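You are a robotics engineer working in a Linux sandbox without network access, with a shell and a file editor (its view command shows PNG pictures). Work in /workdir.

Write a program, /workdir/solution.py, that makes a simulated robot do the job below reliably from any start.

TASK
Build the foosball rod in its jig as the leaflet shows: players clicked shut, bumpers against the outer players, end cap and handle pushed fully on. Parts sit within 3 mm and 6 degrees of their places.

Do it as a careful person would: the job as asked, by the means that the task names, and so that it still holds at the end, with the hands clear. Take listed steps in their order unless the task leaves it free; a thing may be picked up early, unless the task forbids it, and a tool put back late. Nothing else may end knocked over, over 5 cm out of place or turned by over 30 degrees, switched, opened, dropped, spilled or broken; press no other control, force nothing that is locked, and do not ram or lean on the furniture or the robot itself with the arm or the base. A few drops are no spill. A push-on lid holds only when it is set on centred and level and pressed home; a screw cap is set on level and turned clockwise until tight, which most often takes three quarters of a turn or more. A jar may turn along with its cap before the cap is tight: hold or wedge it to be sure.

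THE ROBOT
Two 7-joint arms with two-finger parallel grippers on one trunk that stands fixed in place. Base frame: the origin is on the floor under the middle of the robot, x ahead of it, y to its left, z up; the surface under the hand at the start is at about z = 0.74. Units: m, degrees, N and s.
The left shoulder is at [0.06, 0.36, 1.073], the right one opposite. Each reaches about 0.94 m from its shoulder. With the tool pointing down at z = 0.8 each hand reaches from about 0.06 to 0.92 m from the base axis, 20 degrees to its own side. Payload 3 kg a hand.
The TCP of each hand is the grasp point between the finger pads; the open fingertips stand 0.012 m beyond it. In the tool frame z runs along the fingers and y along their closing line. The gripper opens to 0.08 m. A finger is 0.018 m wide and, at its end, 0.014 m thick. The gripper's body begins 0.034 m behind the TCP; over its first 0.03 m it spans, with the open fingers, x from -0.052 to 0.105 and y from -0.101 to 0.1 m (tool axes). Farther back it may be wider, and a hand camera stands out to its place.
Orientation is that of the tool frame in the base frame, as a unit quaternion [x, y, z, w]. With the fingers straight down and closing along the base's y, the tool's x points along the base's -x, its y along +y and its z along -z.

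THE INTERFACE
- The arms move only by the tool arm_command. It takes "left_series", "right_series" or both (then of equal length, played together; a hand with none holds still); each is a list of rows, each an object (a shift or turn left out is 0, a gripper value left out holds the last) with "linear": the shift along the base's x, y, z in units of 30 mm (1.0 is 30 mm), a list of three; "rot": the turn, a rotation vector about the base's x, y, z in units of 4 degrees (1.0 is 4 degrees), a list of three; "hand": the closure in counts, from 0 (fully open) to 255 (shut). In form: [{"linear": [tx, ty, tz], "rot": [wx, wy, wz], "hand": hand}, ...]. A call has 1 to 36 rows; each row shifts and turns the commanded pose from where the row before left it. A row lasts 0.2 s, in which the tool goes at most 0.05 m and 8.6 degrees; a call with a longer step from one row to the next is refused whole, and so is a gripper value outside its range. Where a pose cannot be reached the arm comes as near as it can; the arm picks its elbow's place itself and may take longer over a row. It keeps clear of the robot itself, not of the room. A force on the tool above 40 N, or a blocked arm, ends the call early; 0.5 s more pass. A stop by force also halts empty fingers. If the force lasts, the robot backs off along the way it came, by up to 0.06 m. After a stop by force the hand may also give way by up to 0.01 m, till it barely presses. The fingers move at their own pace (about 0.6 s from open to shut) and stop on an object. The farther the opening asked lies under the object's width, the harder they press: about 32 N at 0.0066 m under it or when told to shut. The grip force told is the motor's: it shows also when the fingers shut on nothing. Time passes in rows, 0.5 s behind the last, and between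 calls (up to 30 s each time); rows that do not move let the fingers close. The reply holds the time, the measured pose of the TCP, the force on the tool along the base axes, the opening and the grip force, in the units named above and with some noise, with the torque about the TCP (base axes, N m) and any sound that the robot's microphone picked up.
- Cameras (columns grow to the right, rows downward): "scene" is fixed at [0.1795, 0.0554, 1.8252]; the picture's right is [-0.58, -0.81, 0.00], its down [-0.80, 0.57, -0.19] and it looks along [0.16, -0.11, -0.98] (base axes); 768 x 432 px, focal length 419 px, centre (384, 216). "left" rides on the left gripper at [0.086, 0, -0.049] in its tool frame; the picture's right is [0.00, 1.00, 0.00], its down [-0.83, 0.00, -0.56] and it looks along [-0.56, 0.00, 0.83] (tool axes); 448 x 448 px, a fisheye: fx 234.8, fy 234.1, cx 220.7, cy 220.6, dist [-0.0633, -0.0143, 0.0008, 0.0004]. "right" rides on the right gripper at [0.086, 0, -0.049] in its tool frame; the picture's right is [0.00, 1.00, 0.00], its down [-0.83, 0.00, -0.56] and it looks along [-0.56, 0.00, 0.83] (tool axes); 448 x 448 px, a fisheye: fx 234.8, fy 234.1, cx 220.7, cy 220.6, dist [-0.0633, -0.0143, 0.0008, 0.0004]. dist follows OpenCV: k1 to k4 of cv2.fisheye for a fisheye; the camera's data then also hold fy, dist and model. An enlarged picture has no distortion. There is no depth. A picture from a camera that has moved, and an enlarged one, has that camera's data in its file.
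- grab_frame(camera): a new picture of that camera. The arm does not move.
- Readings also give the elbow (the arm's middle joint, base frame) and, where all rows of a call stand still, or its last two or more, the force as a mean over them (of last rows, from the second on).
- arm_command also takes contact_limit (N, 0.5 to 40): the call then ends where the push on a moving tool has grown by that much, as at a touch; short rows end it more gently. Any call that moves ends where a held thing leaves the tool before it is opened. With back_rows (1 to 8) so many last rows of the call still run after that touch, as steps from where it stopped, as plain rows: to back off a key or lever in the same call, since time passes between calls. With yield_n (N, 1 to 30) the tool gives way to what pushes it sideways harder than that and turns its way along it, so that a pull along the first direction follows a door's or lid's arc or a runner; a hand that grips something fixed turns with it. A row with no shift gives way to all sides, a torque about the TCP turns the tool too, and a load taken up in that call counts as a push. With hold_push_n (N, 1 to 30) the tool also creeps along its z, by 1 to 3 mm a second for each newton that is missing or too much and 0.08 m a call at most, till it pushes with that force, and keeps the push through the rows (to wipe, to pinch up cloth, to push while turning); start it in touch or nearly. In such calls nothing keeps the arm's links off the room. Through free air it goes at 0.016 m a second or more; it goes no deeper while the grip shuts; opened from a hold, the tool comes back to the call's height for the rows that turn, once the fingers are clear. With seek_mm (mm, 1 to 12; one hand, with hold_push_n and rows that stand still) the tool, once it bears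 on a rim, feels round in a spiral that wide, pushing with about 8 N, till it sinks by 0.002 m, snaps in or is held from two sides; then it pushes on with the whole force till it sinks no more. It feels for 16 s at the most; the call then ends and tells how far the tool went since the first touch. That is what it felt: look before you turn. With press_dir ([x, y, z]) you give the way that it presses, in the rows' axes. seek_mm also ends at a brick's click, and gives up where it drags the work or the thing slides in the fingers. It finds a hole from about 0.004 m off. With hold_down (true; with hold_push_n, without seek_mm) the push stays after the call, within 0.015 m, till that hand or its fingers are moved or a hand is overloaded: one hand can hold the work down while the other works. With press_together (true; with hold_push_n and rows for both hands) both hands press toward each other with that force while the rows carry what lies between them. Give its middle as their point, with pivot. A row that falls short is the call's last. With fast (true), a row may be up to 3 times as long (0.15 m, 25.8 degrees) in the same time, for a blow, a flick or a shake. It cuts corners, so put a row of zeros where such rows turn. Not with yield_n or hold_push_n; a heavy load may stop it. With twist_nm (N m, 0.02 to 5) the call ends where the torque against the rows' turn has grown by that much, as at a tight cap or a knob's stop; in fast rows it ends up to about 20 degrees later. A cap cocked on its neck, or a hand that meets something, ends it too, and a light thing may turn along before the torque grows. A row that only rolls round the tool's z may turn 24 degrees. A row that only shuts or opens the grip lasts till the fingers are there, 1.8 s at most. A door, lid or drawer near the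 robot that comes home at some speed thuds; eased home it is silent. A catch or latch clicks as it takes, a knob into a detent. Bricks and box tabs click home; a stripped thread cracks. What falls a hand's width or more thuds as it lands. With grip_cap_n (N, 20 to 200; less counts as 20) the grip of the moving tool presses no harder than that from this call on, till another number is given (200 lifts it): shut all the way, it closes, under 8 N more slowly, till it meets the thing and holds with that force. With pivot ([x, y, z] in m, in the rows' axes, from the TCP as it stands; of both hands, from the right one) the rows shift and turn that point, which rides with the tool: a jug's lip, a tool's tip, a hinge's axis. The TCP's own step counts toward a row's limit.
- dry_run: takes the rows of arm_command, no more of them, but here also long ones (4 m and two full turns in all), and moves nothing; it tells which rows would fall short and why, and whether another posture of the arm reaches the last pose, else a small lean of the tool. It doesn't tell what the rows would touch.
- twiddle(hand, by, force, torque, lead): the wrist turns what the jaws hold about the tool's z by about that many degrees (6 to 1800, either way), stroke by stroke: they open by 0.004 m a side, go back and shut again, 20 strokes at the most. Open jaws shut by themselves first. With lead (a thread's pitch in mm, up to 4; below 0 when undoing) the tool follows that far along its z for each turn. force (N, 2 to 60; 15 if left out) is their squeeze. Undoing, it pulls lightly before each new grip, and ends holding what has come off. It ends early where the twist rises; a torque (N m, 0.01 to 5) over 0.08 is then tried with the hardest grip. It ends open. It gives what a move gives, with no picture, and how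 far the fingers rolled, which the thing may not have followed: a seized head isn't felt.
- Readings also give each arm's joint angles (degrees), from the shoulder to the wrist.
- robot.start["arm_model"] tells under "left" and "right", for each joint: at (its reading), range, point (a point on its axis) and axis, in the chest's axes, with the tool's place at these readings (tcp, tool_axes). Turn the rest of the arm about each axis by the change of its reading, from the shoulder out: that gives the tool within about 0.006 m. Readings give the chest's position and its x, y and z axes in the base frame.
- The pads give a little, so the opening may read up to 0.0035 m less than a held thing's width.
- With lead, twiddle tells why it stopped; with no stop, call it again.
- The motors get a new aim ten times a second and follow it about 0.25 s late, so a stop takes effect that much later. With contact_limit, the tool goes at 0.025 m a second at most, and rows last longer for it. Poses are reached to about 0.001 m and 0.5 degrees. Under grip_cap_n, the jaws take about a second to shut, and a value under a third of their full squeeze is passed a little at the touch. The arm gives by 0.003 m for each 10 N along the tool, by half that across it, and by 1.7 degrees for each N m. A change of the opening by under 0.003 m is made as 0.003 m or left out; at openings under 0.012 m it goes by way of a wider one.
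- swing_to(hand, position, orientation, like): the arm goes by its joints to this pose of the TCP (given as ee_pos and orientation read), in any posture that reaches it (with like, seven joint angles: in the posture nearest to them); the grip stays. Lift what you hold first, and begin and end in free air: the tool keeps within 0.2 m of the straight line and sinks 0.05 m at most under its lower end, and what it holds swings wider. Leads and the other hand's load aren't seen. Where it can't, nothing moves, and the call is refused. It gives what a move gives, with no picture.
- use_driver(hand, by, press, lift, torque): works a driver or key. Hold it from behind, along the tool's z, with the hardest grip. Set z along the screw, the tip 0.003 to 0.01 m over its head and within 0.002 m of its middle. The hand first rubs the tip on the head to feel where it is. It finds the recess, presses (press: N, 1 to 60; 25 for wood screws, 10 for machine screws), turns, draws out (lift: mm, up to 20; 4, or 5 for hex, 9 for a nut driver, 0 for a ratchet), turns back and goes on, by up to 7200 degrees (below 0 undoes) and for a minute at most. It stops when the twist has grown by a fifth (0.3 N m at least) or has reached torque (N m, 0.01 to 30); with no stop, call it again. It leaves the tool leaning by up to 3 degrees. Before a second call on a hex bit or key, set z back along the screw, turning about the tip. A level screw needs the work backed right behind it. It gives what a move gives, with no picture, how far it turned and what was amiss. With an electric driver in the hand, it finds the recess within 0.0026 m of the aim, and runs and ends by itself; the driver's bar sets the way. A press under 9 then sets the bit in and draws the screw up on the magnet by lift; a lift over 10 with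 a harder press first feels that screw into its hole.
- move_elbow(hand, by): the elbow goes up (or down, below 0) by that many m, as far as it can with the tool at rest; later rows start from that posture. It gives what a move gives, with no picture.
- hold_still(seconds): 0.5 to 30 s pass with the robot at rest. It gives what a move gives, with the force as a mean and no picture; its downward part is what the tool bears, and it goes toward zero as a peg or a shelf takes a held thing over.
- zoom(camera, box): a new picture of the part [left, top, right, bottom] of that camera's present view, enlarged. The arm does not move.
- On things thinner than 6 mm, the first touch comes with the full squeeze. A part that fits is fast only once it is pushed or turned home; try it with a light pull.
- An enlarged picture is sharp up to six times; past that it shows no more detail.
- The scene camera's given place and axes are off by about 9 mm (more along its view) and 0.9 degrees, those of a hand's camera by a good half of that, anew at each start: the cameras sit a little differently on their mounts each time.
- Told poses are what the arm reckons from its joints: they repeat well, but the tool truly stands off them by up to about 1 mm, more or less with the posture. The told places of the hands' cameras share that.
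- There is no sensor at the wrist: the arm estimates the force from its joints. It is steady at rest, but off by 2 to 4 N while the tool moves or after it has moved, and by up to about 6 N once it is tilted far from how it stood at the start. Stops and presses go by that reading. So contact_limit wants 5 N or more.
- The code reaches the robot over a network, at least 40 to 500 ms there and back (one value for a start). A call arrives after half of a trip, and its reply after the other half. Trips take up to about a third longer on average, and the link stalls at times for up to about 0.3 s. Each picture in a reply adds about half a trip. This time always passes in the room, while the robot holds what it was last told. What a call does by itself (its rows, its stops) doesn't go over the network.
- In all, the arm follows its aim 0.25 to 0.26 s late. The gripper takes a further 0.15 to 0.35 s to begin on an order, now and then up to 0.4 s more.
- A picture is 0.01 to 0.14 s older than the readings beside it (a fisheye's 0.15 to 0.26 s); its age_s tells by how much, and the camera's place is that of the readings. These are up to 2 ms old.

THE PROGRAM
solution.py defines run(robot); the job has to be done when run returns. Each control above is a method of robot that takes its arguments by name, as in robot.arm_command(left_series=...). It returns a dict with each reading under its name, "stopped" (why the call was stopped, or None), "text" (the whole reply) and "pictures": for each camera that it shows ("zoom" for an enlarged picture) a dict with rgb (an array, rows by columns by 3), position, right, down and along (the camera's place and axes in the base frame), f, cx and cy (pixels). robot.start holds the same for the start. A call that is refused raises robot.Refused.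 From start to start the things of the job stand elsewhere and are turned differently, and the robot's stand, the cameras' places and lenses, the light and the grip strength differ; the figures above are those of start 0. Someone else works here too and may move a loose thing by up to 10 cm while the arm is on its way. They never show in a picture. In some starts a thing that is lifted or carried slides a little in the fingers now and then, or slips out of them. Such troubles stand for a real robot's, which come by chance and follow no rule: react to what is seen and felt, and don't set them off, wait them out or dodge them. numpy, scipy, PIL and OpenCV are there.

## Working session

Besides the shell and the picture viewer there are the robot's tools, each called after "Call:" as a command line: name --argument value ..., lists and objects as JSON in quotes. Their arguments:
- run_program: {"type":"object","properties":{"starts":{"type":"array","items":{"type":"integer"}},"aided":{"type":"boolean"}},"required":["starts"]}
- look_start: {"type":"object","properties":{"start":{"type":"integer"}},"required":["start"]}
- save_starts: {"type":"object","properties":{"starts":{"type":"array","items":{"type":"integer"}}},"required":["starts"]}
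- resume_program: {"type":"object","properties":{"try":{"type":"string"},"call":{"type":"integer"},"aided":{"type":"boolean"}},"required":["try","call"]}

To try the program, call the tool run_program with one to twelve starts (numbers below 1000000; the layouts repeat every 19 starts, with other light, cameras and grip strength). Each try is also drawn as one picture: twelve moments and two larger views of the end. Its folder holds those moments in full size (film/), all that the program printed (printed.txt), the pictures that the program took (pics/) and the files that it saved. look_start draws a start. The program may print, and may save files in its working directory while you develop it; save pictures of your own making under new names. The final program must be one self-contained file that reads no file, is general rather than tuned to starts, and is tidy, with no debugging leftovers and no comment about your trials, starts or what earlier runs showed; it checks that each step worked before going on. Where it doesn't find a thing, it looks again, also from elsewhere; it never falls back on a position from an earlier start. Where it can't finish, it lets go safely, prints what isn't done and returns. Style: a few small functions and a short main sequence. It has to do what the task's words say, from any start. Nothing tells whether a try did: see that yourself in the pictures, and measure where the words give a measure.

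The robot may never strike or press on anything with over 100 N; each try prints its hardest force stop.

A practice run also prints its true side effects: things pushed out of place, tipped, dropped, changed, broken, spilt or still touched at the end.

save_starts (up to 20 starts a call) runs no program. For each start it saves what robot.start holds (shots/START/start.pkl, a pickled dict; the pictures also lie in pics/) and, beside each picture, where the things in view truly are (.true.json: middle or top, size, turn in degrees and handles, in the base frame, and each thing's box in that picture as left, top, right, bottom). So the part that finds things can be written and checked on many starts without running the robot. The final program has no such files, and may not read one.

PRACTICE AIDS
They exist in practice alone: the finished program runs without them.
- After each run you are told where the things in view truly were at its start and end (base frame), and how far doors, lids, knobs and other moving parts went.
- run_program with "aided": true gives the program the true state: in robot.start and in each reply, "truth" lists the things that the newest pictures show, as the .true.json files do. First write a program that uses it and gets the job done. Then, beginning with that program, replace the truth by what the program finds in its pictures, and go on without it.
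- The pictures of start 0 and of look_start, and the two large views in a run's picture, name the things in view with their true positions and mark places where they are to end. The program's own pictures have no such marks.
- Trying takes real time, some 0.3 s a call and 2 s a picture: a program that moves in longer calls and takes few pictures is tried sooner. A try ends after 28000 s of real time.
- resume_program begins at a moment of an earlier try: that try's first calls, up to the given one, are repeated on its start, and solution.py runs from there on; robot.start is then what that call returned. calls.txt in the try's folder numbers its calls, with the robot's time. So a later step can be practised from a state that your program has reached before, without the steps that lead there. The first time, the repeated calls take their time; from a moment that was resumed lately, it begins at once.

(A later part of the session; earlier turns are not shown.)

```bash
cd /workdir && cat dev/job.py
```

```text
# Getting around and handling loose parts

TRAVEL = TABLE + 85 * MM  # the height at which the hands pass over everything
AHEAD = pose(0.42, 0, TABLE)  # the middle of the area in which the jig is looked for
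AXIS = pose(z=FLOOR + HALF)  # the rod's place in the jig
NESTS = [pose(0, k * PITCH, FLOOR) for k in (-1, 0, 1)]
SEATS = {BUMPER: 156 * MM, CAP: 336 * MM, HANDLE: 337 * MM}  # middles, from the middle of the rod
CALIBRATION = ((0.13, 0.2, -150, 15), (0.1, 0.24, -85, 0), (0.0, 0.22, -50, 10),  # y, distance, yaw, pitch
               (-0.02, 0.19, 0, -5), (0.07, 0.27, 0, 20), (0.14, 0.19, 35, 5))
SURVEY = (0.2, 0.25, 0.38, 0, -3), (0.02, 0.16, 0.34, 0, 17), (0.03, 0.45, 0.34, 0, 17)  # x, y, distance, yaw, pitch
SEARCH = [(x, y, 0.27, yaw, 5) for yaw in (0, -60) for y in (0.4, 0.25, 0.52, 0.05) for x in (-0.08, 0.13)]
Plan = namedtuple("Plan", "thing pick spot")


def seat(shape, sign, short=0.0):
    """Where a round part sits on the left (1) or right (-1) half of the rod, in the jig's frame."""
    return AXIS @ pose(0, sign * (SEATS[shape] + short), 0, -90 * sign)


def way_on(shape):
    """How far a round part goes from meeting the rod's end to its seat."""
    return TIP + shape.high[0] - SEATS[shape]


def open_lookouts(arm, frames, relief):
    """Those of the frames that the arm can get to with room to spare."""
    return [frame for frame in frames if arm.reaches(frame) and relief.clears(lifted(frame, -0.02), underside(0, 80))]


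class Crew:
    """The two arms at the bench: how they get around, look, and handle loose parts."""

    def __init__(self, robot):
        self.link, self.bench = Link(robot), None
        self.arms = self.left, self.right = Arm(self.link, "left"), Arm(self.link, "right")
        self.jig = AHEAD
        self.setbacks = 0  # mishaps in the present step

    def other(self, arm):
        return self.right if arm is self.left else self.left

    def fly(self, arm, target):
        """Go over everything to a place above the target, along a lane between the shoulders and the leaflet."""
        start, end = (at_height(frame, max(frame[2, 3], TRAVEL)) for frame in (arm.aim, target))
        bends = [pose(np.clip(frame[0, 3], 0.4, self.jig[0, 3] + 0.05) - frame[0, 3]) @ frame for frame in (start, end)]
        arm.move(start, *(bends if gap(start, end)[0] > 60 else ()), end)

    def park(self, arm, posture=ELBOW_UP):
        """Get out of the other arm's way."""
        spot = pose(0.6, np.clip(self.jig[1, 3] + 0.6 * arm.sign, -0.62, 0.62), 0.98)
        if gap(arm.frame, spot)[0] > 10:
            self.fly(arm, spot)
        if not arm.load:
            arm.take_posture(posture)

    def travel(self, arm, target):
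        """Go to a place above the target, in the posture that it needs."""
        posture = ELBOW_IN if arm.stretch(target) < CRAMPED else ELBOW_UP
        if posture != arm.posture and not arm.load:
            self.park(arm, posture)
        self.fly(arm, target)

    def view(self, arm, frame):
        """Take a picture with the hand at a frame."""
        self.park(self.other(arm))
        self.travel(arm, frame)
        if arm.read("gripper_width") < 0.07:
            arm.grip(0.08)
        return arm.look()

    def find_jig(self, arm):
        """The jig's rough frame, from the first lookout that shows it."""
        for y in np.roll((-0.05, 0.15, 0.05), self.setbacks):
            view = self.view(arm, gaze((0.52, y * arm.sign, TABLE), 0.38, 0, 5))
            frame = search(JIG, [view], AHEAD, 18 * MM, range(-21, 22, 3), 5 * MM)[0][1]
            frame, share, _ = refine(JIG, frame, [view], (20, 20, 0, 0, 0, 3), reaches=(10, 6, 4, 2, 1.5))
            if share > 0.3:
                return frame
        raise Mishap("the jig was not seen")

    def calibrate(self, arm):
        """Find the jig and the camera's true place on the hand together, from views all round."""
        self.park(arm)
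        arm.mount = np.eye(4)
        self.jig = arm.jig = self.left.jig if arm is self.right else self.find_jig(arm)
        frames = [gaze(apply(self.jig, [-0.01, y * arm.sign, 0.025]), distance, yaw * arm.sign, pitch)
                  for y, distance, yaw, pitch in CALIBRATION]
        views = [self.view(arm, frame) for frame in frames if arm.stretch(frame) < 0.76]
        for reaches in ((12, 9, 6, 4, 3), NARROW):
            arm.jig, share, mount = refine(JIG, arm.jig, views, (20, 20, 0, 0, 0, 3), (5, 5, 5, 0.6, 0.6, 0.6), reaches)
            arm.mount = arm.mount @ mount
            for view in views:
                view.frame = view.frame @ mount
        if share < 0.55 - 0.03 * self.setbacks:
            raise Mishap("the views of the jig disagree")
        self.jig = arm.jig

    def lookout(self, arm, x, y, distance, yaw, pitch):
        """The hand's frame for looking at a place on the table, given from the jig and towards the arm's side."""
        return gaze(apply(self.jig, [x, y * arm.sign, 0]), distance, yaw * arm.sign, pitch)

    def survey(self):
        """Draw the map of the table from views of both hands."""
        aside = pose(0, 0.02 * (self.setbacks % 3), -0.02 * (self.setbacks % 2))
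        views = [self.view(arm, aside @ self.lookout(arm, *place)) for arm in self.arms[::-1] for place in SURVEY]
        self.bench = Bench(self.jig)
        self.bench.find_fixtures(views)
        self.bench.observe(views)
        for thing in self.bench.loose:
            thing.sure = True

    def examine(self, thing):
        """Look at a part closely from all the sides that one arm can get to."""
        relief = Relief(self.bench.others(thing), 10)
        sides = [[gaze(thing.middle, 0.19, yaw, pitch) for pitch in (12, 30, -8)] for yaw in range(0, 360, 72)]
        frames = {arm: [frame for side in sides for frame in open_lookouts(arm, side, relief)[:1]] for arm in self.arms}
        arm = max(self.arms, key=lambda arm: min(len(frames[arm]), 3) - abs(arm.stretch(thing.frame) - 0.5))
        if not frames[arm]:
            return self.bench.lose(thing)
        self.bench.examine(thing, [self.view(arm, frame) for frame in sorted(frames[arm], key=arm.twist)])

    def tidy(self):
        """Examine the parts that are not sure, and set right those that do not lie flat on the table."""
        for _ in range(10):
            if unsure := [thing for thing in self.bench.loose if not thing.sure]:
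                self.examine(unsure[0])
            elif not any(self.set_right(thing) for thing in self.bench.loose if thing.stray):
                return

    def parts(self, shape):
        """The loose parts of a kind. Looks all round while one is missing, and a little for other missing parts."""
        self.tidy()
        relief, views = Relief(self.bench.others(), 10), []
        lookouts = [(arm, self.lookout(arm, *place)) for place in SEARCH for arm in self.arms]
        for arm, frame in sorted(lookouts, key=lambda lookout: gap(lookout[1], self.bench.lost_at)[0]):
            missing = self.bench.missing()
            if not missing or (shape not in missing and len(views) >= 3):
                break
            if open_lookouts(arm, [frame], relief):
                views.append(self.view(arm, frame))
                self.bench.observe(views[-1:], keen=True)
                self.tidy()
        if not self.bench.parts(shape):
            raise Unfinished(f"no {shape.name} is to be seen")
        return self.bench.parts(shape)

    def take(self, thing, pick):
        """Pick a part up, making sure on the way down that it still lies as planned."""
        (arm, grip, _), shape, thing.sure = pick, thing.shape, False
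        self.park(self.other(arm))
        self.travel(arm, thing.frame @ grip.frame)
        arm.grip(grip.opening * MM)
        self.bench.observe([arm.look()])
        room = Room(self.bench.others(thing), 2)
        slide = room.slide(thing, arm, grip)
        if (thing not in self.bench.loose or thing.shape is not shape or slide is None
                or not room.admits(arm, thing.frame, grip)):
            raise Mishap(f"the {shape.name} does not lie as expected")
        arm.move(at_height(thing.frame @ grip.frame, TRAVEL), lifted(thing.frame @ grip.frame, 25 * MM))
        view = arm.look()
        view.hide(ROD, self.bench.rod.frame)
        thing.frame, share, _ = refine(shape, thing.frame, [view], (3, 3, 0, 0, 0, 4))
        if share < 0.3 or thing.shows(view, view.maps) < 0.25:
            self.bench.lose(thing)
            raise Mishap(f"the {shape.name} is no longer under the hand")
        arm.grasp(thing.frame @ grip.frame, grip.width)
        self.bench.loose.remove(thing)
        arm.load, arm.held, thing.frame = thing, inv(grip.frame), pose(*slide) @ thing.frame
        free = lifted(thing.frame @ grip.frame, 4 * MM)
        arm.move(lifted(arm.aim, 4 * MM), free, step=6 * MM)
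        arm.move(at_height(free, TRAVEL))

    def let_go(self, arm):
        """Open the fingers gently, and lift the hand."""
        if arm.load:
            arm.load.frame = arm.frame @ arm.held
        arm.load, width = None, arm.read("gripper_width")
        arm.grip(min(0.08, width + 5 * MM))
        arm.grip(min(0.08, width + 12 * MM))
        arm.move(at_height(arm.aim, max(arm.aim[2, 3], TRAVEL)))

    def give_up(self, arm):
        """Put a part that leaves the fingers in the air on the map, below the hand."""
        shape, arm.load = arm.load.shape, None
        if shape is not ROD:
            self.bench.loose.append(Thing(shape.kind, self.bench.rested(shape.kind, arm.frame @ arm.held @ shape.tilt)))

    def lay_down(self, arm, spot):
        """Lay the part in the hand at a spot, and look where it has come to lie."""
        target = spot @ inv(arm.held)
        self.travel(arm, target)
        arm.move(lifted(target, 22 * MM))
        if arm.feel(lifted(target, 0.3 * MM), 6):
            arm.move(lifted(arm.frame, 1 * MM))
        self.bench.loose.append(arm.load)
        self.let_go(arm)
        self.bench.observe([arm.look()])

    def hand_over(self, arm):
        """Turn a player half over by passing it from one level hand to the other. Returns how that one holds it."""
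        taker, thing = self.other(arm), arm.load
        along, width = (-57, 22) if inv(arm.held @ thing.shape.tilt)[0, 3] > -15 * MM else (12, 30)
        grip = Grip(pose(along * MM, 0, 13.3 * MM, 180 * (arm.held[0, 0] < 0)), width, width + 24)
        station = pose(0.47, 0, 0.95, roll=-90 * arm.sign)
        target = station @ pose(*apply(arm.held, core(thing.shape, along)) * [1, 0, 1], roll=180) @ pose(z=7.8 * MM)
        rests = {hand: pose(0.47, 0.25 * hand.sign, 0.95) for hand in self.arms}
        for hand, frame in ((arm, station), (taker, target @ pose(z=50 * MM))):
            self.travel(hand, rests[hand])
            hand.move(frame)
        taker.grip(grip.opening * MM)
        taker.grasp(target, width)
        thing.shape = thing.shape.kind
        taker.load, taker.held, arm.load = thing, inv(grip.frame), None
        arm.grip(0.05)
        for hand in (arm, taker):
            hand.move(hand.aim @ pose(z=50 * MM), rests[hand])
        self.park(arm)
        return Pick(taker, grip, None)

    def tip_out(self, arm, lean):
        """Lean the hand over a free place, so that its part topples as it is let go. Tells whether there was one."""
        thing, room = arm.load, Room(self.bench.others() + self.finished_build(), 6)
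        hand, apron = underside(0, 50), sheet((-45, -45), (45, 45), 1)
        lowest = apply(lean, np.vstack([hand, apply(arm.held, np.vstack(thing.shape.solids))]))[:, 2].min()
        for place, yaw in product(self.places(thing), (-90, 90, 0)):
            target = lifted(pose(*place, yaw * arm.sign), 2 * MM - lowest) @ lean
            if (self.is_free(room, pose(*place), apron) and room.all.clears(target, hand)
                    and arm.reaches(target) and arm.stretch(target) > CRAMPED + 0.05):
                above = at_height(target, TRAVEL + 0.03)
                self.travel(arm, levelled(above))
                arm.move(above, lifted(target, 15 * MM))
                arm.feel(target, 6)
                self.give_up(arm)
                arm.grip(0.05)
                arm.move(arm.aim @ pose(z=40 * MM), above, levelled(above), step=0.015)
                return True
        return False

    def drag_plans(self, thing):
        """Ways to draw a part to where it can be gripped: the arm, its hand's frame on the part, and the shift."""
        tight, roomy = (Room(self.bench.others(thing), margin) for margin in (2, 10))
        points, middle = thing.points, thing.middle * [1, 1, 0]
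        sole = (points[::3] - middle) * [0.6, 0.6, 0] + middle + [0, 0, thing.frame[2, 3] + thing.shape.low[2] + 3 * MM]
        tops = [lifted(pose(*middle, yaw, pitch), points[:, 2].max() + 12 * MM)
                for yaw, pitch in ((0, 0), (-90, 0), (90, 0), (0, 20), (0, 32))]
        for length, yaw in product((0.02, 0.035, 0.06, 0.1), range(0, 360, 30)):
            way = [pose(*apply(pose(yaw=yaw), [shift, 0, 0])) for shift in np.linspace(0, length, 7)[2:]]
            moved = Thing(thing.shape, way[-1] @ thing.frame)
            if (moved.frame - self.jig)[0, 3] > -0.15 and all(tight.walls.clears(shift, sole) for shift in way):
                hands = [(arm, top, way[-1]) for top, arm in product(tops, self.arms)
                         if arm.reaches(top) and arm.reaches(way[-1] @ top)
                         and all(tight.all.clears(shift @ top, underside(-8, 0)) for shift in way)]
                if hands and any(roomy.picks(moved, self.arms, False)):
                    yield hands[0]

    def drag(self, thing):
        """Draw a part that no hand can grip away with the fingertips on top of it. Tells whether there was a way."""
        if any(rest.covers(thing) for rest in self.bench.rests) or not (plan := next(self.drag_plans(thing), None)):
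            return False
        arm, top, shift = plan
        self.park(self.other(arm))
        self.travel(arm, top)
        arm.grip(0)
        arm.move(lifted(top, 12 * MM))
        thing.frame, thing.sure = shift @ thing.frame, False
        if arm.feel(lifted(top, -10 * MM), 6):
            top = lifted(arm.frame, -2.5 * MM)
            arm.move(top, shift @ top, step=4 * MM, touch=20)
        arm.move(at_height(arm.aim, TRAVEL))
        return True

    def set_right(self, thing):
        """Leave a stray part lying better. Tells whether a hand could get at it."""
        arms = sorted(self.arms, key=lambda arm: abs(arm.stretch(thing.frame) - 0.5))
        rooms = (Room(self.bench.others(thing), leeway) for leeway in (6, 4, 2))
        picks = (pick for room in rooms for pick in room.picks(thing, arms, False))
        if (pick := next(islice(cycle(picks), self.setbacks // 2, None), None)) is None:
            return self.drag(thing)
        self.take(thing, pick)
        along, _, up = thing.shape.tilt[2, :3]
        if pick.arm.posture is ELBOW_UP:
            if abs(up) < 0.6 and (abs(along) > 0.8 or thing.shape.kind in (BACK, FRONT)):
< truncated lines 285-396 >
...or z in range(2, 60, 2)] for arm in bearers}, 8)
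            for arm in bearers:
                self.let_go(arm)
        for arm in self.arms:
            if arm.load:
                self.park(self.other(arm))
                self.lay_down(arm, arm.load.frame)
        for arm in self.arms:
            self.park(arm)

    def attempt(self, what, step, *arguments):
        """Do a step, and do it again after a mishap. Tells whether it got done."""
        for self.setbacks in range(12):
            try:
                if self.setbacks:
                    self.recover()
                step(self, *arguments)
                return True
            except (Mishap, ValueError, cv2.error) as mishap:  # a fit may also break down on a poor picture
                print(f"{what}: {mishap}")
            except Unfinished as reason:
                print(f"{what}: {reason}")
                break
        return False

    def retire(self):
        """Let go of everything safely, and park."""
        self.recover()
        self.empty_hands()


# The steps of the job

def set_player(crew, shape, place):
    """Fetch a player half and set it down at a place on the jig. Returns the arm and the part."""
    arm = crew.fetch(shape, crew.jig @ place, crew.arms)
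    for x, y in ((0, 0), (1.2, 0), (-1.2, 0), (0, 1), (0, -1)):
        crew.travel(arm, arm.jig @ place @ inv(arm.held))
        arm.move(lifted(arm.jig @ place @ inv(arm.held), 17 * MM))
        target = crew.jig_in(arm, crew.look_at_load(arm)) @ place @ pose(x * MM, y * MM) @ inv(arm.held)
        arm.settle(lifted(target, 8 * MM))
        arm.feel(lifted(target, -3 * MM), 7)
        if (arm.frame - target)[2, 3] < 2.5 * MM:
            crew.bench.loose.append(arm.load)
            arm.load.sure = True
            crew.let_go(arm)
            return arm, crew.bench.loose[-1]
    raise Mishap(f"the {shape.name} does not go into its place")


def confirm(crew, arm, thing, place):
    """Look whether a player half sits at its place on the jig, and count it as built in."""
    arm.move(lifted(arm.jig @ place @ usual_grip(thing.shape).frame, 35 * MM))
    view = arm.look()
    frame, share, _ = refine(thing.shape, arm.jig @ place, [view], (2, 2, 2, 2, 2, 3))
    view.hide(thing.shape, frame)
    distance, angle = gap(frame, crew.jig_in(arm, view) @ place)
    if share < 0.3 or distance > 3 or angle > 4:
        raise Mishap(f"the {thing.shape.name} does not sit in its place")
    build_in(crew, thing, place)


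def build_in(crew, thing, place):
    """Count a part as built in at a place on the jig."""
    crew.bench.loose.remove(thing)
    crew.bench.built.append(Thing(thing.shape, crew.jig @ place))


def lay_back(crew, nest):
    """Lay a player's back into a nest."""
    confirm(crew, *set_player(crew, BACK, nest), nest)


def click_front(crew, nest):
    """Set a front on a back, and press it with the shut fingers until it clicks."""
    place, clicks = nest @ pose(z=HALF), crew.link.clicks
    arm, thing = set_player(crew, FRONT, place)
    arm.grip(0)
    for x in (-3, 8, -12):
        top = arm.jig @ place @ pose(x * MM, 0, HALF + 12 * MM)
        arm.move(lifted(top, 10 * MM))
        arm.feel(lifted(top, -12 * MM), 30)
        arm.move(lifted(top, 20 * MM))
        if crew.link.clicks > clicks:
            return build_in(crew, thing, place)
    raise Mishap("the front has not clicked shut")


def clear_lane(crew):
    """Move aside the parts that the rod would hit or shut in once it lies in the jig."""
    def builders(thing):
        return crew.arms if thing.shape is FRONT else [crew.left if (thing.frame - crew.jig)[1, 3] > 0 else crew.right]

    def in_the_way(thing):
        room = Room(crew.bench.others(thing, crew.bench.rod) + crew.finished_build(), 5)
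        return crew.in_lane(thing) or all(pick.slide.any() for pick in room.picks(thing, builders(thing), True))

    for _ in range(9):
        things = [thing for shape in (HANDLE, CAP, BUMPER, FRONT) for thing in crew.parts(shape) if in_the_way(thing)]
        plans = (plan for thing in things for plan in crew.relay_plans([thing], builders(thing)))
        if not crew.follow(plans, crew.setbacks // 2):
            break
    if (things and not crew.setbacks) or any(map(crew.in_lane, crew.bench.loose)):
        for thing in things:
            thing.sure = False
        raise Mishap("a part still lies in the rod's way")


def find_rod(crew):
    """Look for the rod anew from other places: first for its black band, then for its heading."""
    rod, band_to_rod = crew.bench.rod, pose(y=0.3145)
    views = [crew.view(arm, crew.lookout(arm, *place)) for arm in crew.arms for place in SURVEY]
    crew.bench.explain(views, rod)
    bands = search(BAND, views, crew.jig, rod.frame[2, 3] - TABLE, range(-40, 41, 5))
    band = max(bands, key=lambda band: band[0] - gap(band[1] @ band_to_rod, rod.frame)[0] / 500)[1]
    guesses = [at_height(band, rod.frame[2, 3]) @ pose(yaw=yaw) @ band_to_rod for yaw in range(-8, 9, 2)]
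    fits = [refine(ROD, guess, views, (8, 8, 0, 0, 0, 1.5), reaches=(10, 6, 4, 2, 1.2)) for guess in guesses]
    frame, share, _ = max(fits, key=lambda fit: fit[1])
    if share < 0.3:
        raise Mishap("the rod was not seen")
    rod.frame = frame


def rod_hold(crew, arm):
    """The hand's frame, in the rod's, for carrying the rod from where it lies to the jig."""
    room = Room(crew.bench.others(crew.bench.rod), 6)
    for height, lean, along in product((3.5, 7), (0, 10, 18), (280, 260, 300, 320, 185, 168)):
        grip = Grip(pose(0, arm.sign * along * MM, 0, pitch=-lean) @ pose(z=height * MM, yaw=-90 * arm.sign), 12, 34)
        if all(room.admits(arm, frame, grip) for frame in (crew.bench.rod.frame, arm.jig @ AXIS)):
            return grip.frame
    raise Mishap("there is no room for a hand at the rod")


def carry_rod(crew, *frames, step=0.012, touch=None):
    """Lead the rod through frames with both hands."""
    frames = [crew.bench.rod.frame, *frames]
    way = [frame for start, end in zip(frames, frames[1:]) for frame in crew.left.steps(start, end, step)]
    touched = crew.link.play({arm: [frame @ inv(arm.held) for frame in way] for arm in crew.arms}, touch)
    crew.bench.rod.frame = lifted(frames[-1], np.mean([(arm.frame @ arm.held - frames[-1])[2, 3] for arm in crew.arms]))
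    return touched


def grip_rod(crew):
    """Take the rod with both hands."""
    rod = crew.bench.rod
    holds = {arm: rod_hold(crew, arm) for arm in crew.arms}
    crew.park(crew.right)
    for arm, hold in holds.items():
        crew.travel(arm, rod.frame @ hold)
        arm.grip(0.034)
        arm.move(lifted(rod.frame @ hold, 40 * MM))
    views = [arm.look() for arm in crew.arms]
    rod.frame, share, _ = refine(ROD, rod.frame, views, (3, 8, 0, 0, 0, 0.5), reaches=WIDE)
    if share < 0.3:
        raise Mishap("the rod does not lie as expected")
    for arm, hold in holds.items():
        arm.grasp(rod.frame @ hold, 12)
    for arm, hold in holds.items():
        arm.load, arm.held = rod, inv(hold)


def lay_rod(crew):
    """Lay the rod into the backs' grooves, and feel that it sinks in."""
    if not crew.left.load:
        if crew.setbacks:
            find_rod(crew)
        grip_rod(crew)
    rod, bed = crew.bench.rod, crew.jig @ AXIS
    carry_rod(crew, *(at_height(frame, TABLE + 66 * MM) for frame in (rod.frame, bed)))
    for shift in (0, 1.5, -1.5, 3, -3):
        carry_rod(crew, lifted(bed, 14 * MM))
        misses = []
        for arm in crew.arms:
            view = arm.look()
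            seen = refine(ROD, arm.frame @ arm.held, [view], (1, 4, 0, 0, 0, 0.2))[0]
            misses.append((inv(crew.jig_in(arm, view)) @ seen @ inv(arm.held))[:2, 3] - inv(arm.held)[:2, 3])
        along = np.mean(misses, axis=0)[1] + shift * MM
        for arm, miss in zip(crew.arms, misses):
            arm.held = inv(arm.frame) @ rod.frame @ pose(miss[0], along)
        carry_rod(crew, lifted(bed, 9 * MM), step=3 * MM)
        carry_rod(crew, lifted(bed, -1 * MM), step=2 * MM, touch=8)
        if (rod.frame - bed)[2, 3] < 2 * MM:
            break
    else:
        raise Mishap("the rod does not sink into the backs")
    for arm in crew.arms:
        arm.load = None
    crew.link.grip(crew.arms, 0.028)
    crew.link.play({arm: [lifted(arm.aim, z * MM) for z in (10, 25, 42)] for arm in crew.arms})
    rod.frame = bed


def hold_rod(crew, arm):
    """Hold the rod in the jig on the arm's own side."""
    hold = pose(0, arm.sign * 215 * MM, 3.5 * MM, -90 * arm.sign)
    crew.travel(arm, arm.jig @ AXIS @ hold)
    arm.grip(0.034)
    arm.move(lifted(arm.jig @ AXIS @ hold, 25 * MM))
    arm.grasp(refine(ROD, arm.jig @ AXIS, [arm.look()], (2, 2, 0, 0, 0, 0.2))[0] @ hold, 12)


def thread(crew, arm, shape):
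    """Bring the part in the arm's hand onto the rod's end. Returns the hand's frame that puts the part at its seat."""
    jig, way = arm.jig, way_on(shape) / MM

    def hand(depth, x=0.0, z=0.0):
        return jig @ pose(x * MM, 0, z * MM) @ seat(shape, arm.sign, (way - depth) * MM) @ inv(arm.held)

    to_lookout = [hand(-25)]
    if arm is crew.right:  # the bare end shows best from behind, the black one from above
        to_lookout += [at_height(hand(depth), TRAVEL) for depth in (-25, 85 + shape.high[0] / MM)]
    crew.travel(arm, to_lookout[-1])
    hold_rod(crew, crew.other(arm))
    for x, z in sorted(product((0, 1.3, -1.3, 2.6, -2.6), repeat=2), key=np.linalg.norm)[:13]:
        arm.settle(to_lookout[-1])
        jig = refine(ROD, jig @ AXIS, [crew.look_at_load(arm)], (1.2, 2, 0, 0, 0, 0.35))[0] @ inv(AXIS)
        arm.move(*to_lookout[::-1], step=0.02)
        arm.settle(hand(-5, x, z))
        arm.feel(hand(12, x, z), 10)
        if (inv(hand(0)) @ arm.frame)[0, 3] > 7 * MM:
            return hand(way, x, z)
        arm.move(*to_lookout, step=0.015)
    if shape is not BUMPER:  # it may be the wrong way round
        arm.held, arm.load.frame = (frame @ pose(yaw=180) for frame in (arm.held, arm.load.frame))
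    raise Mishap(f"the {shape.name} does not go onto the rod")


def threaded(crew, shape, arm):
    """The part of this kind that the map has on the arm's half of the rod, or None."""
    on_this_side = (thing for thing in crew.bench.built if (thing.frame - crew.jig)[1, 3] * arm.sign > 0)
    return next((thing for thing in on_this_side if thing.shape is shape), None)


def still_on(crew, arm, thing):
    """Look for a part along the arm's half of the rod, and bring the map up to date. Tells whether it is there."""
    view, shape = crew.view(arm, crew.lookout(arm, 0.02, 0.27, 0.27, 0, 5)), thing.shape
    places = [Thing(shape, arm.jig @ seat(shape, arm.sign, short)) for short in np.arange(0, way_on(shape), 2 * MM)]
    best = max(places, key=lambda place: place.shows(view, view.maps))
    if best.shows(view, view.maps) > (0.75 if shape is BUMPER else 0.5):
        thing.frame = best.frame
        return True
    crew.bench.built.remove(thing)
    crew.bench.lost_at = thing.frame
    return False


def slide_on(crew, shape, arm):
    """Slide a round part onto the arm's end of the rod while the other hand holds the rod, unless it is on already."""
    thing, goal = threaded(crew, shape, arm), crew.jig @ seat(shape, arm.sign)
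    if thing and (not crew.setbacks or still_on(crew, arm, thing)):
        return
    crew.fetch(shape, goal, [arm])
    crew.bench.built.append(thing := Thing(shape, goal))
    home = thread(crew, arm, shape)
    for _ in range(4):
        arm.move(home @ pose(1 * MM), step=4 * MM, touch=10)
        if (inv(home) @ arm.frame)[0, 3] > -2.5 * MM:
            break
    thing.frame = arm.frame @ arm.held
    crew.let_go(arm)
    crew.let_go(crew.other(arm))


def press_home(crew, shapes, opening, force):
    """Push a part in from each end with the sides of the fingers, and feel that both stop at their seats."""
    homes = {}
    for arm, shape in zip(crew.arms, shapes):
        homes[arm] = home = arm.jig @ seat(shape, arm.sign) @ pose(shape.low[0] - 9 * MM, 0, 3.5 * MM)
        short = abs((threaded(crew, shape, arm).frame - crew.jig)[1, 3]) - SEATS[shape]
        start = home @ pose(-short - 15 * MM)
        crew.travel(arm, start)
        arm.grip(opening)
        arm.settle(lifted(start, 22 * MM))
        if arm.move(start, step=4 * MM, touch=8):
            raise Mishap(f"the fingers met something behind the {shape.name}")
        arm.move(home @ pose(-4 * MM), step=3 * MM, touch=8)
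    ways = {arm: np.linspace((inv(home) @ arm.aim)[0, 3], 0.38 * force * MM, 14) for arm, home in homes.items()}
    crew.link.play({arm: [home @ pose(x) for x in ways[arm]] for arm, home in homes.items()}, force + 4)
    depths = {arm: (inv(home) @ arm.frame)[0, 3] for arm, home in homes.items()}
    crew.link.play({arm: [homes[arm] @ pose(depths[arm] + x * MM) for x in (3, 0, -3, -8, -12)] for arm in homes})
    crew.link.play({arm: [lifted(arm.aim, z * MM) for z in (5, 20, 42)] for arm in crew.arms})
    if abs(np.mean(list(depths.values()))) > 1.6 * MM:
        raise Mishap("they do not stop at their seats")
    for arm, shape in zip(crew.arms, shapes):
        threaded(crew, shape, arm).frame = crew.jig @ seat(shape, arm.sign)


def fit_bumpers(crew):
    """Slide both bumpers on, up to the outer players."""
    for arm in crew.arms:
        slide_on(crew, BUMPER, arm)
    press_home(crew, (BUMPER, BUMPER), 0.018, 12)


def fit_cap(crew):
    """Slide the end cap on, and look whether it stays there."""
    slide_on(crew, CAP, crew.left)
    if not still_on(crew, crew.left, threaded(crew, CAP, crew.left)):
        raise Mishap("the end cap has not stayed on the rod")


def fit_handle(crew):
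    """Press the handle on against the end cap, and close up the bumpers, which the rod may have drawn along."""
    slide_on(crew, CAP, crew.left)
    slide_on(crew, HANDLE, crew.right)
    press_home(crew, (CAP, HANDLE), 0, 31)
    if crew.link.clicks < 4 and crew.setbacks < 3:
        raise Mishap("the handle has not snapped on")
    press_home(crew, (BUMPER, BUMPER), 0.018, 12)
    cap = threaded(crew, CAP, crew.left)
    if not still_on(crew, crew.left, cap) or gap(cap.frame, crew.left.jig @ seat(CAP, 1))[0] > 5:
        raise Mishap("the end cap has slid from its seat")


def run(robot):
    crew = Crew(robot)
    steps = [*(("finding the jig", Crew.calibrate, arm) for arm in crew.arms), ("finding the parts", Crew.survey),
             *(("player back", lay_back, nest) for nest in NESTS),
             ("making room for the rod", clear_lane), ("rod", lay_rod),
             *(("player front", click_front, nest) for nest in NESTS[::-1]),
             ("bumpers", fit_bumpers), ("end cap", fit_cap), ("handle", fit_handle)]
    while steps and crew.attempt(*steps[0]):
        steps.pop(0)
    crew.attempt("clearing the hands", Crew.retire)
    print("Not done: " + ", ".join(step[0] for step in steps) if steps else "The foosball rod is built.")
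```

```bash
cd /workdir && cat dev/arm.py dev/bench.py
```

```text
# The arms

class Mishap(Exception):
    """Something did not go as planned; the step can be tried again."""


class Unfinished(Exception):
    """A step could not be done."""


def gaze(point, distance, yaw=0.0, pitch=0.0):
    """The hand's frame that puts a point on the camera's axis."""
    return pose(*point, yaw, pitch) @ pose(0.086 - 0.56 * distance, 0, 0.83 * distance - 0.049)


ELBOW_UP = 0, 11, 0, 118, 0, 51, 0  # joint angles for a parking place straight ahead of the shoulder
ELBOW_IN = 70, 55, -86, 112, 58, 74, -36  # the same, in the posture in which the arm folds up farthest
BETWEEN = 50, 19, -55, 117, 19, 53, -12
CRAMPED = 0.335  # a wrist this near to its shoulder needs the elbow in


class Link:
    """Calls the robot, and keeps its newest readings and the count of the clicks heard."""

    def __init__(self, robot):
        self.robot, self.reading, self.clicks = robot, dict(robot.start), 0

    def call(self, control, **arguments):
        """Use one of the robot's controls. A refusal counts as a mishap."""
        try:
            reply = getattr(self.robot, control)(**arguments)
        except self.robot.Refused as refusal:
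            raise Mishap(f"the robot refused {control}: {refusal}") from refusal
        self.reading.update(reply)
        self.clicks += any("heard" in line and "snap" in line for line in reply["text"].splitlines())
        return reply

    def play(self, paths, touch=None):
        """Lead one or both hands through lists of frames. Tells whether a touch of that force (N) held them back."""
        for first in range(0, max(map(len, paths.values())), 36):
            series = {arm.side + "_series": arm.rows(path[first:first + 36]) for arm, path in paths.items()}
            stopped = self.call("arm_command", **series, **({"contact_limit": touch} if touch else {}))["stopped"]
            miss = max(arm.arrive(path[first:first + 36][-1], stopped, touch) for arm, path in paths.items())
            if any(arm.load and not arm.holds() for arm in paths):
                raise Mishap("the part has left the fingers")
            if touch and ("force" in stopped if stopped else miss > 3):
                return True
            if stopped or miss > 8:
                raise Mishap(stopped or "the arm fell short")
        return False

    def grip(self, arms, width):
        """Open or shut the fingers of some arms to a width."""
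        self.call("arm_command", **{arm.side + "_series": [{"hand": 255 * (1 - width / 0.08)}] for arm in arms})


class Arm:
    """An arm. Its frame lies at the TCP, with z up the hand and the camera behind it on the -x side."""

    def __init__(self, link, side):
        self.link, self.side, self.sign = link, side, 1 if side == "left" else -1
        self.shoulder = np.add(link.reading["chest position"], [0.06, 0.36 * self.sign, 0])
        self.aim, self.posture = self.frame, ELBOW_UP
        self.mount = np.eye(4)  # correction of the camera's place on the hand
        self.jig = None  # the jig's frame as this arm reckons it
        self.load = self.held = None  # the thing in the fingers, and its frame in the hand's

    def read(self, name):
        return np.array(self.link.reading[f"{self.side}_{name}"])

    @property
    def frame(self):
        turn = Rotation.from_quat(self.read("orientation")).as_rotvec()
        return nudge([*self.read("ee_pos"), *turn]) @ pose(pitch=180)

    def holds(self):
        """Whether the fingers press on something."""
        return self.read("gripper_width") > 7 * MM and self.read("grip_force") > 5

    def bearing(self, frame):
        """The direction of a frame from the shoulder, counted outwards."""
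        x, y, _ = frame[:3, 3] - self.shoulder
        return np.degrees(np.arctan2(y, x)) * self.sign

    def twist(self, frame):
        """How far the wrist is turned from the middle of its range."""
        heading = np.degrees(np.arctan2(frame[1, 0], frame[0, 0]))
        return (heading + (45 - self.bearing(frame)) * self.sign + 180) % 360 - 180

    def stretch(self, frame):
        """How far out from the shoulder the wrist is."""
        return np.linalg.norm((apply(frame, [0, 0, 0.207]) - self.shoulder)[:2])

    def reaches(self, frame):
        """Whether the hand can get to a frame without crowding the other arm."""
        across = max(-self.sign * (frame - self.jig)[1, 3], -self.sign * frame[1, 3])
        stretch, twist = self.stretch(frame), self.twist(frame) * self.sign
        return (across < 0.35 and self.bearing(frame) > -72 and 0.26 < stretch < 0.78
                and (-95 if stretch < CRAMPED else -115) < twist < 155)

    def take_posture(self, posture):
        """Swing an empty arm into a posture, if there is a way. Going in stages keeps the hand near its place."""
        with suppress(Mishap):
            for stage in (posture,) if posture is self.posture else (BETWEEN, posture):
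                like = stage - self.bearing(self.frame) * np.array([1, 0, 0, 0, 0, 0, 1])
                if abs(self.read("joint angles") - like)[[0, 2, 4]].max() > 22:
                    self.link.call("swing_to", hand=self.side, position=self.read("ee_pos").tolist(),
                                   orientation=self.read("orientation").tolist(), like=like.tolist())
                    self.aim = self.frame
            self.posture = posture

    def steps(self, start, end, step):
        """Frames along the way between two frames, turning the way that the wrist can."""
        first, last = numbers(start), numbers(end)
        turn = self.twist(end) - self.twist(start)
        last[3] = first[3] + turn + (last[3] - first[3] - turn + 180) % 360 - 180
        count = int(max(np.linalg.norm((last - first)[:3]) / step, np.linalg.norm((last - first)[3:]) / 8)) + 1
        return [pose(*(first + (last - first) * k / count)) for k in range(1, count + 1)]

    def rows(self, frames):
        """The rows of a command that leads the hand through frames."""
        return [{"linear": ((b[:3, 3] - a[:3, 3]) / 0.03).tolist(),
                 "rot": (Rotation.from_matrix(b[:3, :3] @ a[:3, :3].T).as_rotvec(degrees=True) / 4).tolist()}
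                for a, b in zip([self.aim, *frames], frames)]

    def arrive(self, target, stopped, pressing):
        """Reckon where the arm now aims, and tell its miss. Small misses are mostly scatter, and count in part."""
        miss = inv(target) @ self.frame
        share = 1 if stopped else 0 if pressing else 0.4 if gap(target, self.frame)[0] < 1.2 else 1
        self.aim = target @ nudge(share * np.append(miss[:3, 3], Rotation.from_matrix(miss[:3, :3]).as_rotvec()))
        return max(gap(target, self.frame))

    def move(self, *targets, step=0.04, touch=None):
        """Go straight from frame to frame. Tells whether a touch of that force (N) held the hand back."""
        path = [f for start, end in zip([self.aim, *targets], targets) for f in self.steps(start, end, step)]
        return self.link.play({self: path}, touch)

    def feel(self, target, force):
        """Move slowly until the hand touches something with that force. Tells whether it did."""
        return self.move(target, step=2 * MM, touch=force)

    def settle(self, target):
        """Go to a frame and correct what the arm falls short of it."""
        for _ in range(4):
            self.move(target, step=0.01)
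            if max(gap(self.frame, target)) < 0.6:
                break

    def grip(self, width):
        self.link.grip([self], width)

    def grasp(self, target, width):
        """Come down to a frame and shut the fingers on something of that width (mm)."""
        self.settle(target @ pose(z=18 * MM))
        if self.move(target, step=4 * MM, touch=8):
            raise Mishap("the fingers met something on their way down")
        self.grip(0)
        if abs(self.read("gripper_width") / MM - width + 1) > 3.5:
            raise Mishap("the fingers did not shut on the part")

    def look(self):
        """Take a picture with the hand's camera, the fingers left out."""
        view = View(self.link.call("grab_frame", camera=self.side)["pictures"][self.side], self.mount)
        for turn in (0, 180):
            view.hide(FINGER, self.frame @ pose(yaw=turn) @ pose(y=self.read("gripper_width") / 2), 3)
        return view


# The map of the table

FRONT_EDGE, SIDE_EDGE = -0.195, 0.625  # the table's edges, from the jig that is fixed to it
TELLTALE = {BACK: "green", FRONT: "green", BUMPER: "black", CAP: "yellow", HANDLE: "red"}
COUNTS = {BACK: 3, FRONT: 3, BUMPER: 2, CAP: 1, HANDLE: 1}
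KINDS = ((FRONT, 9, range(0, 360, 10), 0.33), (HANDLE, 19, range(0, 180, 10), 0.5),  # shape, height, yaws, least share
         (CAP, 14, range(0, 180, 15), 0.5), (BUMPER, 16, range(0, 180, 15), 0.55))
STUBBY = [(yaw, 0, 0) for yaw in range(0, 180, 30)] + [(0, 90, 0)]  # yaw, pitch and roll of the ways to lie
LIES = {HALF_PLAYER: [(0, 0, 0), (0, 0, 20), (0, 0, -20), (0, 0, 90), (0, 15, 0), (0, -15, 0)],
        BUMPER: STUBBY, CAP: STUBBY + [(0, -90, 0)], HANDLE: [(0, 0, 0), (180, 0, 0), (0, 12, 0), (0, -12, 0)]}


class Thing:
    """A shape at a place. It is sure while nothing can have changed the way it lies."""

    def __init__(self, shape, frame):
        self.shape, self.frame, self.sure = shape, frame, False

    @property
    def stray(self):
        return self.shape is not self.shape.kind

    @property
    def points(self):
        return apply(self.frame, self.shape.skin[0])

    @property
    def middle(self):
        return self.points.mean(axis=0)

    def covers(self, other):
        """Whether the other thing lies partly in this one's place."""
        return (self.shape.top(apply(inv(self.frame), other.points[::5])[:, :2])[0] != "").mean() > 0.15

    def range(self, view):
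        """How far off the thing seems in a view, its slant counted in."""
        line = (view.frame - self.frame)[:3, 3]
        return line @ line / line[2]

    def visible(self, view):
        """The share of the thing that nothing hides in a view."""
        return view.values(view.clear, self.points).mean()

    def plain_in(self, view):
        """Whether a view shows the thing's place near and whole."""
        return self.range(view) < 0.4 and self.visible(view) > 0.75

    def shows(self, view, maps, colour=None):
        """How well the thing shows one of its colours in a set of the view's maps."""
        colour = colour or TELLTALE[self.shape.kind]
        points = self.points[self.shape.skin[1] == colour]
        clear = view.values(view.clear, points)
        return (view.values(maps[colour], points) * clear).sum() / (clear.sum() + 5)

    def explain(self, views):
        """Keep the thing from being taken for something else."""
        for view in views:
            colours = ["wood"] if "wood" in self.shape.colours else view.maps
            view.blank([view.unexplained[colour] for colour in colours], self.shape, self.frame, 3)
            if self.shape is ROD:
                view.hide(ROD, self.frame)


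class Relief:
    """The heights of a set of things over the table, widened by a margin (mm)."""

    def __init__(self, things, margin):
        self.heights = np.full((650, 1200), TABLE, np.float32)
        for thing in things:
            points = thing.points
            np.maximum.at(self.heights, self.cells(points), points[:, 2] + 2 * MM)
        self.heights = cv2.dilate(self.heights, np.ones((margin + 1,) * 2, np.uint8))

    @staticmethod
    def cells(points):
        return tuple(np.clip((points[:, :2] + [0, 1.2]) / (2 * MM), 0, [649, 1199]).astype(int).T)

    def clears(self, frame, points):
        """Whether points, given in a frame, lie above everything."""
        points = apply(frame, points)
        return (points[:, 2] >= self.heights[self.cells(points)]).all()


def sheet(low, high, z):
    """Points all over a level rectangle given in mm."""
    return np.insert(grid(low, np.add(high, 0.1), 3), 2, z, axis=1) * MM


@lru_cache(None)
def underside(width, opening):
    """Points on the lower faces of a hand that shuts from an opening to a width (mm)."""
    outer = opening / 2 + 14.5
    finger = np.vstack([sheet((-9, -outer), (9, -width / 2 - 4), -12), sheet((-9, -outer - 6), (9, -outer), 12),
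                        sheet((-9, -outer - 12), (9, -outer - 6), 19)])
    return np.vstack([finger, finger * [1, -1, 1], sheet((-24, -102), (24, 102), 32),
                      sheet((-105, -36), (54, 36), 38), *(sheet((54, -50), (54, 50), z) for z in range(65, 200, 8))])


def footprint(shape, margin, z):
    """Points on a level rectangle round a shape, z (mm) above its bottom."""
    return sheet(shape.low[:2] / MM - margin, shape.high[:2] / MM + margin, shape.low[2] / MM + z)


class Bench:
    """The map of the table: the fixed things, the loose parts, and the parts that are built in."""

    def __init__(self, jig):
        self.jig, self.fixed, self.loose, self.built, self.rod = jig, [Thing(JIG, jig)], [], [], None
        self.lost_at = pose(0.17) @ jig  # where a missing part is looked for first

    @property
    def rests(self):
        return [thing for thing in self.fixed if thing.shape in RESTS]

    def parts(self, shape):
        return [thing for thing in self.loose if thing.shape is shape]

    def missing(self, *left_out):
        """The kinds of which the map has too few."""
        kinds = [thing.shape.kind for thing in self.others(*left_out)]
        return [shape for shape, count in COUNTS.items() if kinds.count(shape) < count]

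    def lacks(self, shape, *left_out):
        """Whether a part of this shape's colour is missing."""
        return TELLTALE[shape] in map(TELLTALE.get, self.missing(*left_out))

    def lose(self, thing):
        """Take a part that is no longer in its place off the map."""
        self.loose.remove(thing)
        self.lost_at = thing.frame

    def on_table(self, thing):
        x, y, _ = thing.middle - self.jig[:3, 3]
        return x > FRONT_EDGE and abs(y) < SIDE_EDGE

    def others(self, *things):
        """All that is on the map but these things."""
        return [thing for thing in (*self.fixed, *self.loose, *self.built, self.rod) if thing not in things]

    def explain(self, views, *left_out):
        """Keep the known things from being taken for others. A back stays in sight where a front may lie on it."""
        fronts = [thing for thing in left_out if thing.shape.kind is FRONT]
        for thing in self.others(*left_out):
            if thing.shape is not BACK or not any(map(thing.covers, fronts)):
                thing.explain(views)

    def find_fixtures(self, views):
        """Find the rod on its rest, the leaflet and the parts' rests."""
        self.fixed[0].explain(views)
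        frame = search(ROD_REST, views, self.jig, 8 * MM, np.arange(-21, 22, 1.5))[0][1]
        frame, share, _ = refine(ROD_REST, frame, views, (5, 5, 0, 0, 0, 2))
        score, leaflet = find_leaflet([view for view in views if view.frame[0, 2] > 0.5], frame)
        if share < 0.35 or score < 0.5:
            raise Mishap("the rod's rest or the leaflet was not seen")
        self.rod = Thing(ROD, lifted(frame, 28 * MM))
        self.fixed[1:] = Thing(ROD_REST, frame), Thing(LEAFLET, leaflet)
        self.fixed[1].explain(views)
        for _, frame in search(RESTS[1], views, self.jig, 6 * MM, range(0, 180, 5))[:2]:
            fits = [(shape, *refine(shape, frame, views, (10, 5, 0, 0, 0, 4), reaches=WIDE[:-1])) for shape in RESTS]
            shape, frame, _, _ = max(fits, key=lambda fit: fit[2])
            self.fixed.append(Thing(shape, frame))

    def rested(self, shape, frame):
        """The frame, level and at the height where the shape lies on what is under most of it."""
        frame = pose(*frame[:2, 3], TABLE, numbers(frame)[3])
        points, tops = apply(frame, shape.skin[0][::7]), TABLE
        for thing in self.fixed + [thing for thing in self.built if thing.shape is BACK]:
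            if gap(thing.frame, frame)[0] < 320:
                _, surface = thing.shape.top(apply(inv(thing.frame), points)[:, :2])
                tops = np.maximum(tops, thing.frame[2, 3] + surface[:, 2])
        return at_height(frame, np.median(tops) - shape.low[2])

    def fit(self, thing, views):
        """The part that lies about where the thing is, the share of it that is confirmed, and its best view."""
        views = sorted(views, key=lambda view: -thing.visible(view) ** 2 / thing.range(view))[:2]
        shape, guesses = thing.shape, [thing.frame]
        if shape is FRONT:
            shape = FRONT if thing.shows(views[0], views[0].maps, "stripe") > 0.35 else BACK
        else:
            yaw = self.likely_yaw(shape, thing.frame)
            turns = [(numbers(thing.frame)[3] - yaw + 90) % 180 - 90] if shape is HANDLE else (0, -30, 30, -60, 60, 90)
            guesses = [pose(*thing.frame[:3, 3], yaw + turn) for turn in turns]
        fits = [refine(shape, guess, views, (5, 5, 0, 0, 0, 8)) for guess in guesses]
        frame, share, _ = max(fits, key=lambda fit: fit[1] + 0.08 * (gap(fit[0], guesses[0])[1] < 15))
        if gap(frame, self.rested(shape, frame))[0] > 1:
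            frame, share, _ = refine(shape, self.rested(shape, frame), views, (5, 5, 0, 0, 0, 8), reaches=WIDE)
        return Thing(shape, frame), share, views[0]

    def likely_yaw(self, shape, frame):
        """How a round part would lie: as before, else along the nearest rest with its opening towards the jig."""
        for old in self.loose[::-1]:
            if old.shape is shape and gap(old.frame, frame)[0] < 120:
                return numbers(old.frame)[3]
        rest = min(self.rests, key=lambda rest: gap(rest.frame, frame)[0]).frame
        return numbers(rest)[3] + 180 * (rest[1, 0] * (frame - self.jig)[1, 3] > 0)

    def detect(self, views, known, keen, shape, height, yaws, least):
        """The parts of a kind that the views show, each with its best view."""
        frames = [thing.frame for thing in known]
        frames += [frame for _, frame in search(shape, views, self.jig, height * MM, yaws)]
        guesses = [Thing(shape, self.rested(shape, frame)) for frame in frames]
        fits = [self.fit(guess, views) for guess in guesses
                if any(guess.range(view) < 0.7 and guess.shows(view, view.unexplained) > 0.2 for view in views)]
        for thing, share, view in sorted(fits, key=lambda fit: -fit[1]):
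            sought = keen and self.lacks(shape)
            if (share > (0.15 if sought else least) and self.on_table(thing)
                    and thing.visible(view) > 0.4 and thing.shows(view, view.unexplained) > 0.28):
                thing.explain(views)
                yield thing, view

    def observe(self, views, keen=False):
        """Bring the map of the loose parts up to date. A keen look takes even a poor likeness for a missing part."""
        lying = [thing for thing in self.loose if not thing.stray]
        self.explain(views, *lying)
        for kind in KINDS:
            known = [thing for thing in lying if TELLTALE[thing.shape] == TELLTALE[kind[0]]]
            for thing, view in self.detect(views, known, keen, *kind):
                old = next((old for old in known if old.covers(thing)), None)
                if old is None:
                    self.loose.append(thing)
                    continue
                known.remove(old)
                if thing.plain_in(view):
                    old.shape, old.frame = thing.shape, thing.frame
            for thing in known:
                if any(thing.plain_in(view) and thing.shows(view, view.unexplained) < 0.2 for view in views):
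                    self.lose(thing)
                else:
                    thing.explain(views)

    def attitude(self, shape, near, views):
        """The frame of a part that may lie in any way and at any height near a frame, and the share of it confirmed."""
        height, yaws = (9 * MM, range(0, 360, 10)) if shape is HALF_PLAYER else (1.3 * shape.high[2], range(0, 180, 15))
        found = [(score - gap(frame, near)[0] / 500, lifted(frame, level)) for level in np.arange(0, 50, 8) * MM
                 for score, frame in search(shape, views, self.jig, level + height, yaws)]
        guess = max(found, key=lambda candidate: candidate[0])[1]
        lies = [pose(0, 0, 0, *turns) for turns in LIES[shape]]
        guesses = [guess @ lifted(lie, -apply(lie, np.vstack(shape.solids))[:, 2].min()) for lie in lies]
        fits = [refine(shape, guess, views, (5, 5, 5, 10, 10, 10)) for guess in guesses]
        return max(fits, key=lambda fit: fit[1])[:2]

    def examine(self, thing, views):
        """Find out from close views what a part is and how it lies. A back that is face down rocks on its pegs."""
        shape = thing.shape.kind
        self.explain(views, thing)
        frame, share = self.attitude(HALF_PLAYER if shape in (BACK, FRONT) else shape, thing.frame, views)
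        seen = Thing(shape.tipped(inv(levelled(frame)) @ frame), levelled(frame))
        colour = np.median([seen.shows(view, view.maps) for view in views])
        unexplained = np.median([seen.shows(view, view.unexplained) for view in views])
        is_another = any(gap(other.frame, frame)[0] < 6 for other in self.loose + self.built if other is not thing)
        if (is_another or share < (0.35 if self.lacks(shape, thing) else 0.55) or not self.on_table(seen)
                or colour < (0.75 if shape is BUMPER else 0.4) or unexplained < 0.2):
            return self.lose(thing)
        raised = apply(frame, core(shape, -12))[2] - TABLE - (shape.high - shape.low)[2] / 2
        flat = abs(frame[2, 0]) < 0.15 and raised < 8 * MM
        if shape in (BACK, FRONT):
            striped = np.mean([Thing(FRONT, frame).shows(view, view.maps, "stripe") for view in views]) > 0.3
            missing = self.missing(thing)
            shape = FRONT if striped or (FRONT in missing and BACK not in missing) else BACK
            flat = flat and frame[2, 2] > 0.985 and raised < 3 * MM
            if not striped and (shape is FRONT or (not flat and raised < 8 * MM)):
                frame, flat = frame @ pose(z=HALF, roll=180), False
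        elif np.cos(np.radians(numbers(frame)[3] - numbers(thing.frame)[3])) < 0:
            frame = frame @ pose(yaw=180)
        if flat:
            thing.shape, thing.frame = shape, self.rested(shape, frame)
        else:
            thing.shape = shape.tipped(inv(levelled(frame)) @ frame)
            thing.frame = at_height(levelled(frame), max(frame[2, 3], TABLE + MM / 2 - thing.shape.low[2]))
        thing.sure = True


# Grips

Grip = namedtuple("Grip", "frame width opening")
Pick = namedtuple("Pick", "arm grip slide")
PLAYER_HOLDS = (-57, 0, 22), (32, 0, 18), (-40, 0, 17), (-22, 0, 25)  # place along the part, turn, width
HOLDS = {BACK: ((2.5, 0, 30), *PLAYER_HOLDS), FRONT: ((18, 0, 30), (2.5, 0, 30), *PLAYER_HOLDS),
         BUMPER: ((-2, 0, 24), (0, 90, 22)), CAP: ((0, 0, 21), (0, 90, 24)),
         HANDLE: ((0, 0, 30), (-28, 0, 30), (28, 0, 30))}


def core(shape, along):
    """The point of a part's centre line at a place (mm) along it."""
    return apply(shape.tilt, [along * MM, 0, (shape.kind.low + shape.kind.high)[2] / 2])


def grips(shape, for_building):
    """The ways to hold a part, each from deep to shallow. It is built in by its first hold, with the camera behind."""
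    is_player = shape.kind in (BACK, FRONT)
    holds, heights = HOLDS[shape.kind], (3, 5.5, 7.8, 10) if is_player else (2.5, 4.5, 6.5)
    if abs(shape.tilt[2, 0]) > 0.8:
        holds, heights = [(0, turn, shape.high[1] * 2 / MM) for turn in range(0, 180, 30)], (11,)
    elif is_player and abs(shape.tilt[2, 2]) < 0.6:
        holds = [(along, turn, 12) for along, turn, _ in holds]
    holds, flips = (holds[:1], (0,)) if for_building else (holds, (0, 180))
    return [[Grip(lifted(pose(*core(shape, along), turn + flip), height * MM), width, width + room)
             for height in heights if core(shape, along)[2] + (height - 12.8) * MM > shape.low[2]]
            for room in (16, 9) for along, turn, width in holds for flip in flips]


def usual_grip(shape):
    """The grip with which a part is best built in."""
    return grips(shape, True)[0][0]


class Room:
    """The room that obstacles leave to hands and parts. A part may lie under the rod, but under nothing else."""

    def __init__(self, obstacles, margin):
        self.all = Relief(obstacles, margin)
        self.roof = Relief([thing for thing in obstacles if thing.shape is ROD], margin)
        self.walls = Relief([thing for thing in obstacles if thing.shape is not ROD], margin)

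    def admits(self, arm, frame, grip):
        """Whether an arm can come down to a part at this frame, and shut or open there."""
        hand = frame @ grip.frame
        return arm.reaches(hand) and self.all.clears(hand, underside(grip.width, grip.opening))

    def slide(self, thing, arm, grip):
        """The shortest level shift after which a part can be lifted, or None."""
        skin = thing.shape.skin[0][::3]
        if self.roof.clears(thing.frame, skin):
            return np.zeros(3)
        sole, shut = np.insert(skin[:, :2], 2, thing.shape.low[2] + 5 * MM, axis=1), grip._replace(opening=grip.width)
        for length, yaw in product(range(15, 100, 10), range(0, 360, 30)):
            shift = apply(pose(yaw=yaw), [length * MM, 0, 0])
            way = [pose(*share * shift) @ thing.frame for share in np.linspace(1, 0.15, 10)]
            if self.roof.clears(way[0], skin) and all(
                    self.walls.clears(frame, sole) and self.admits(arm, frame, shut) for frame in way):
                return shift
        return None

    def picks(self, thing, arms, for_building):
        """The ways in which the arms can take a part, the best first."""
        for ways, arm in product(grips(thing.shape, for_building), arms):
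            grip = next((grip for grip in ways if self.admits(arm, thing.frame, grip)), None)
            if not grip or (for_building and arm.stretch(thing.frame @ grip.frame) < CRAMPED):
                continue
            if (slide := self.slide(thing, arm, grip)) is not None:
                yield Pick(arm, grip, slide)
```

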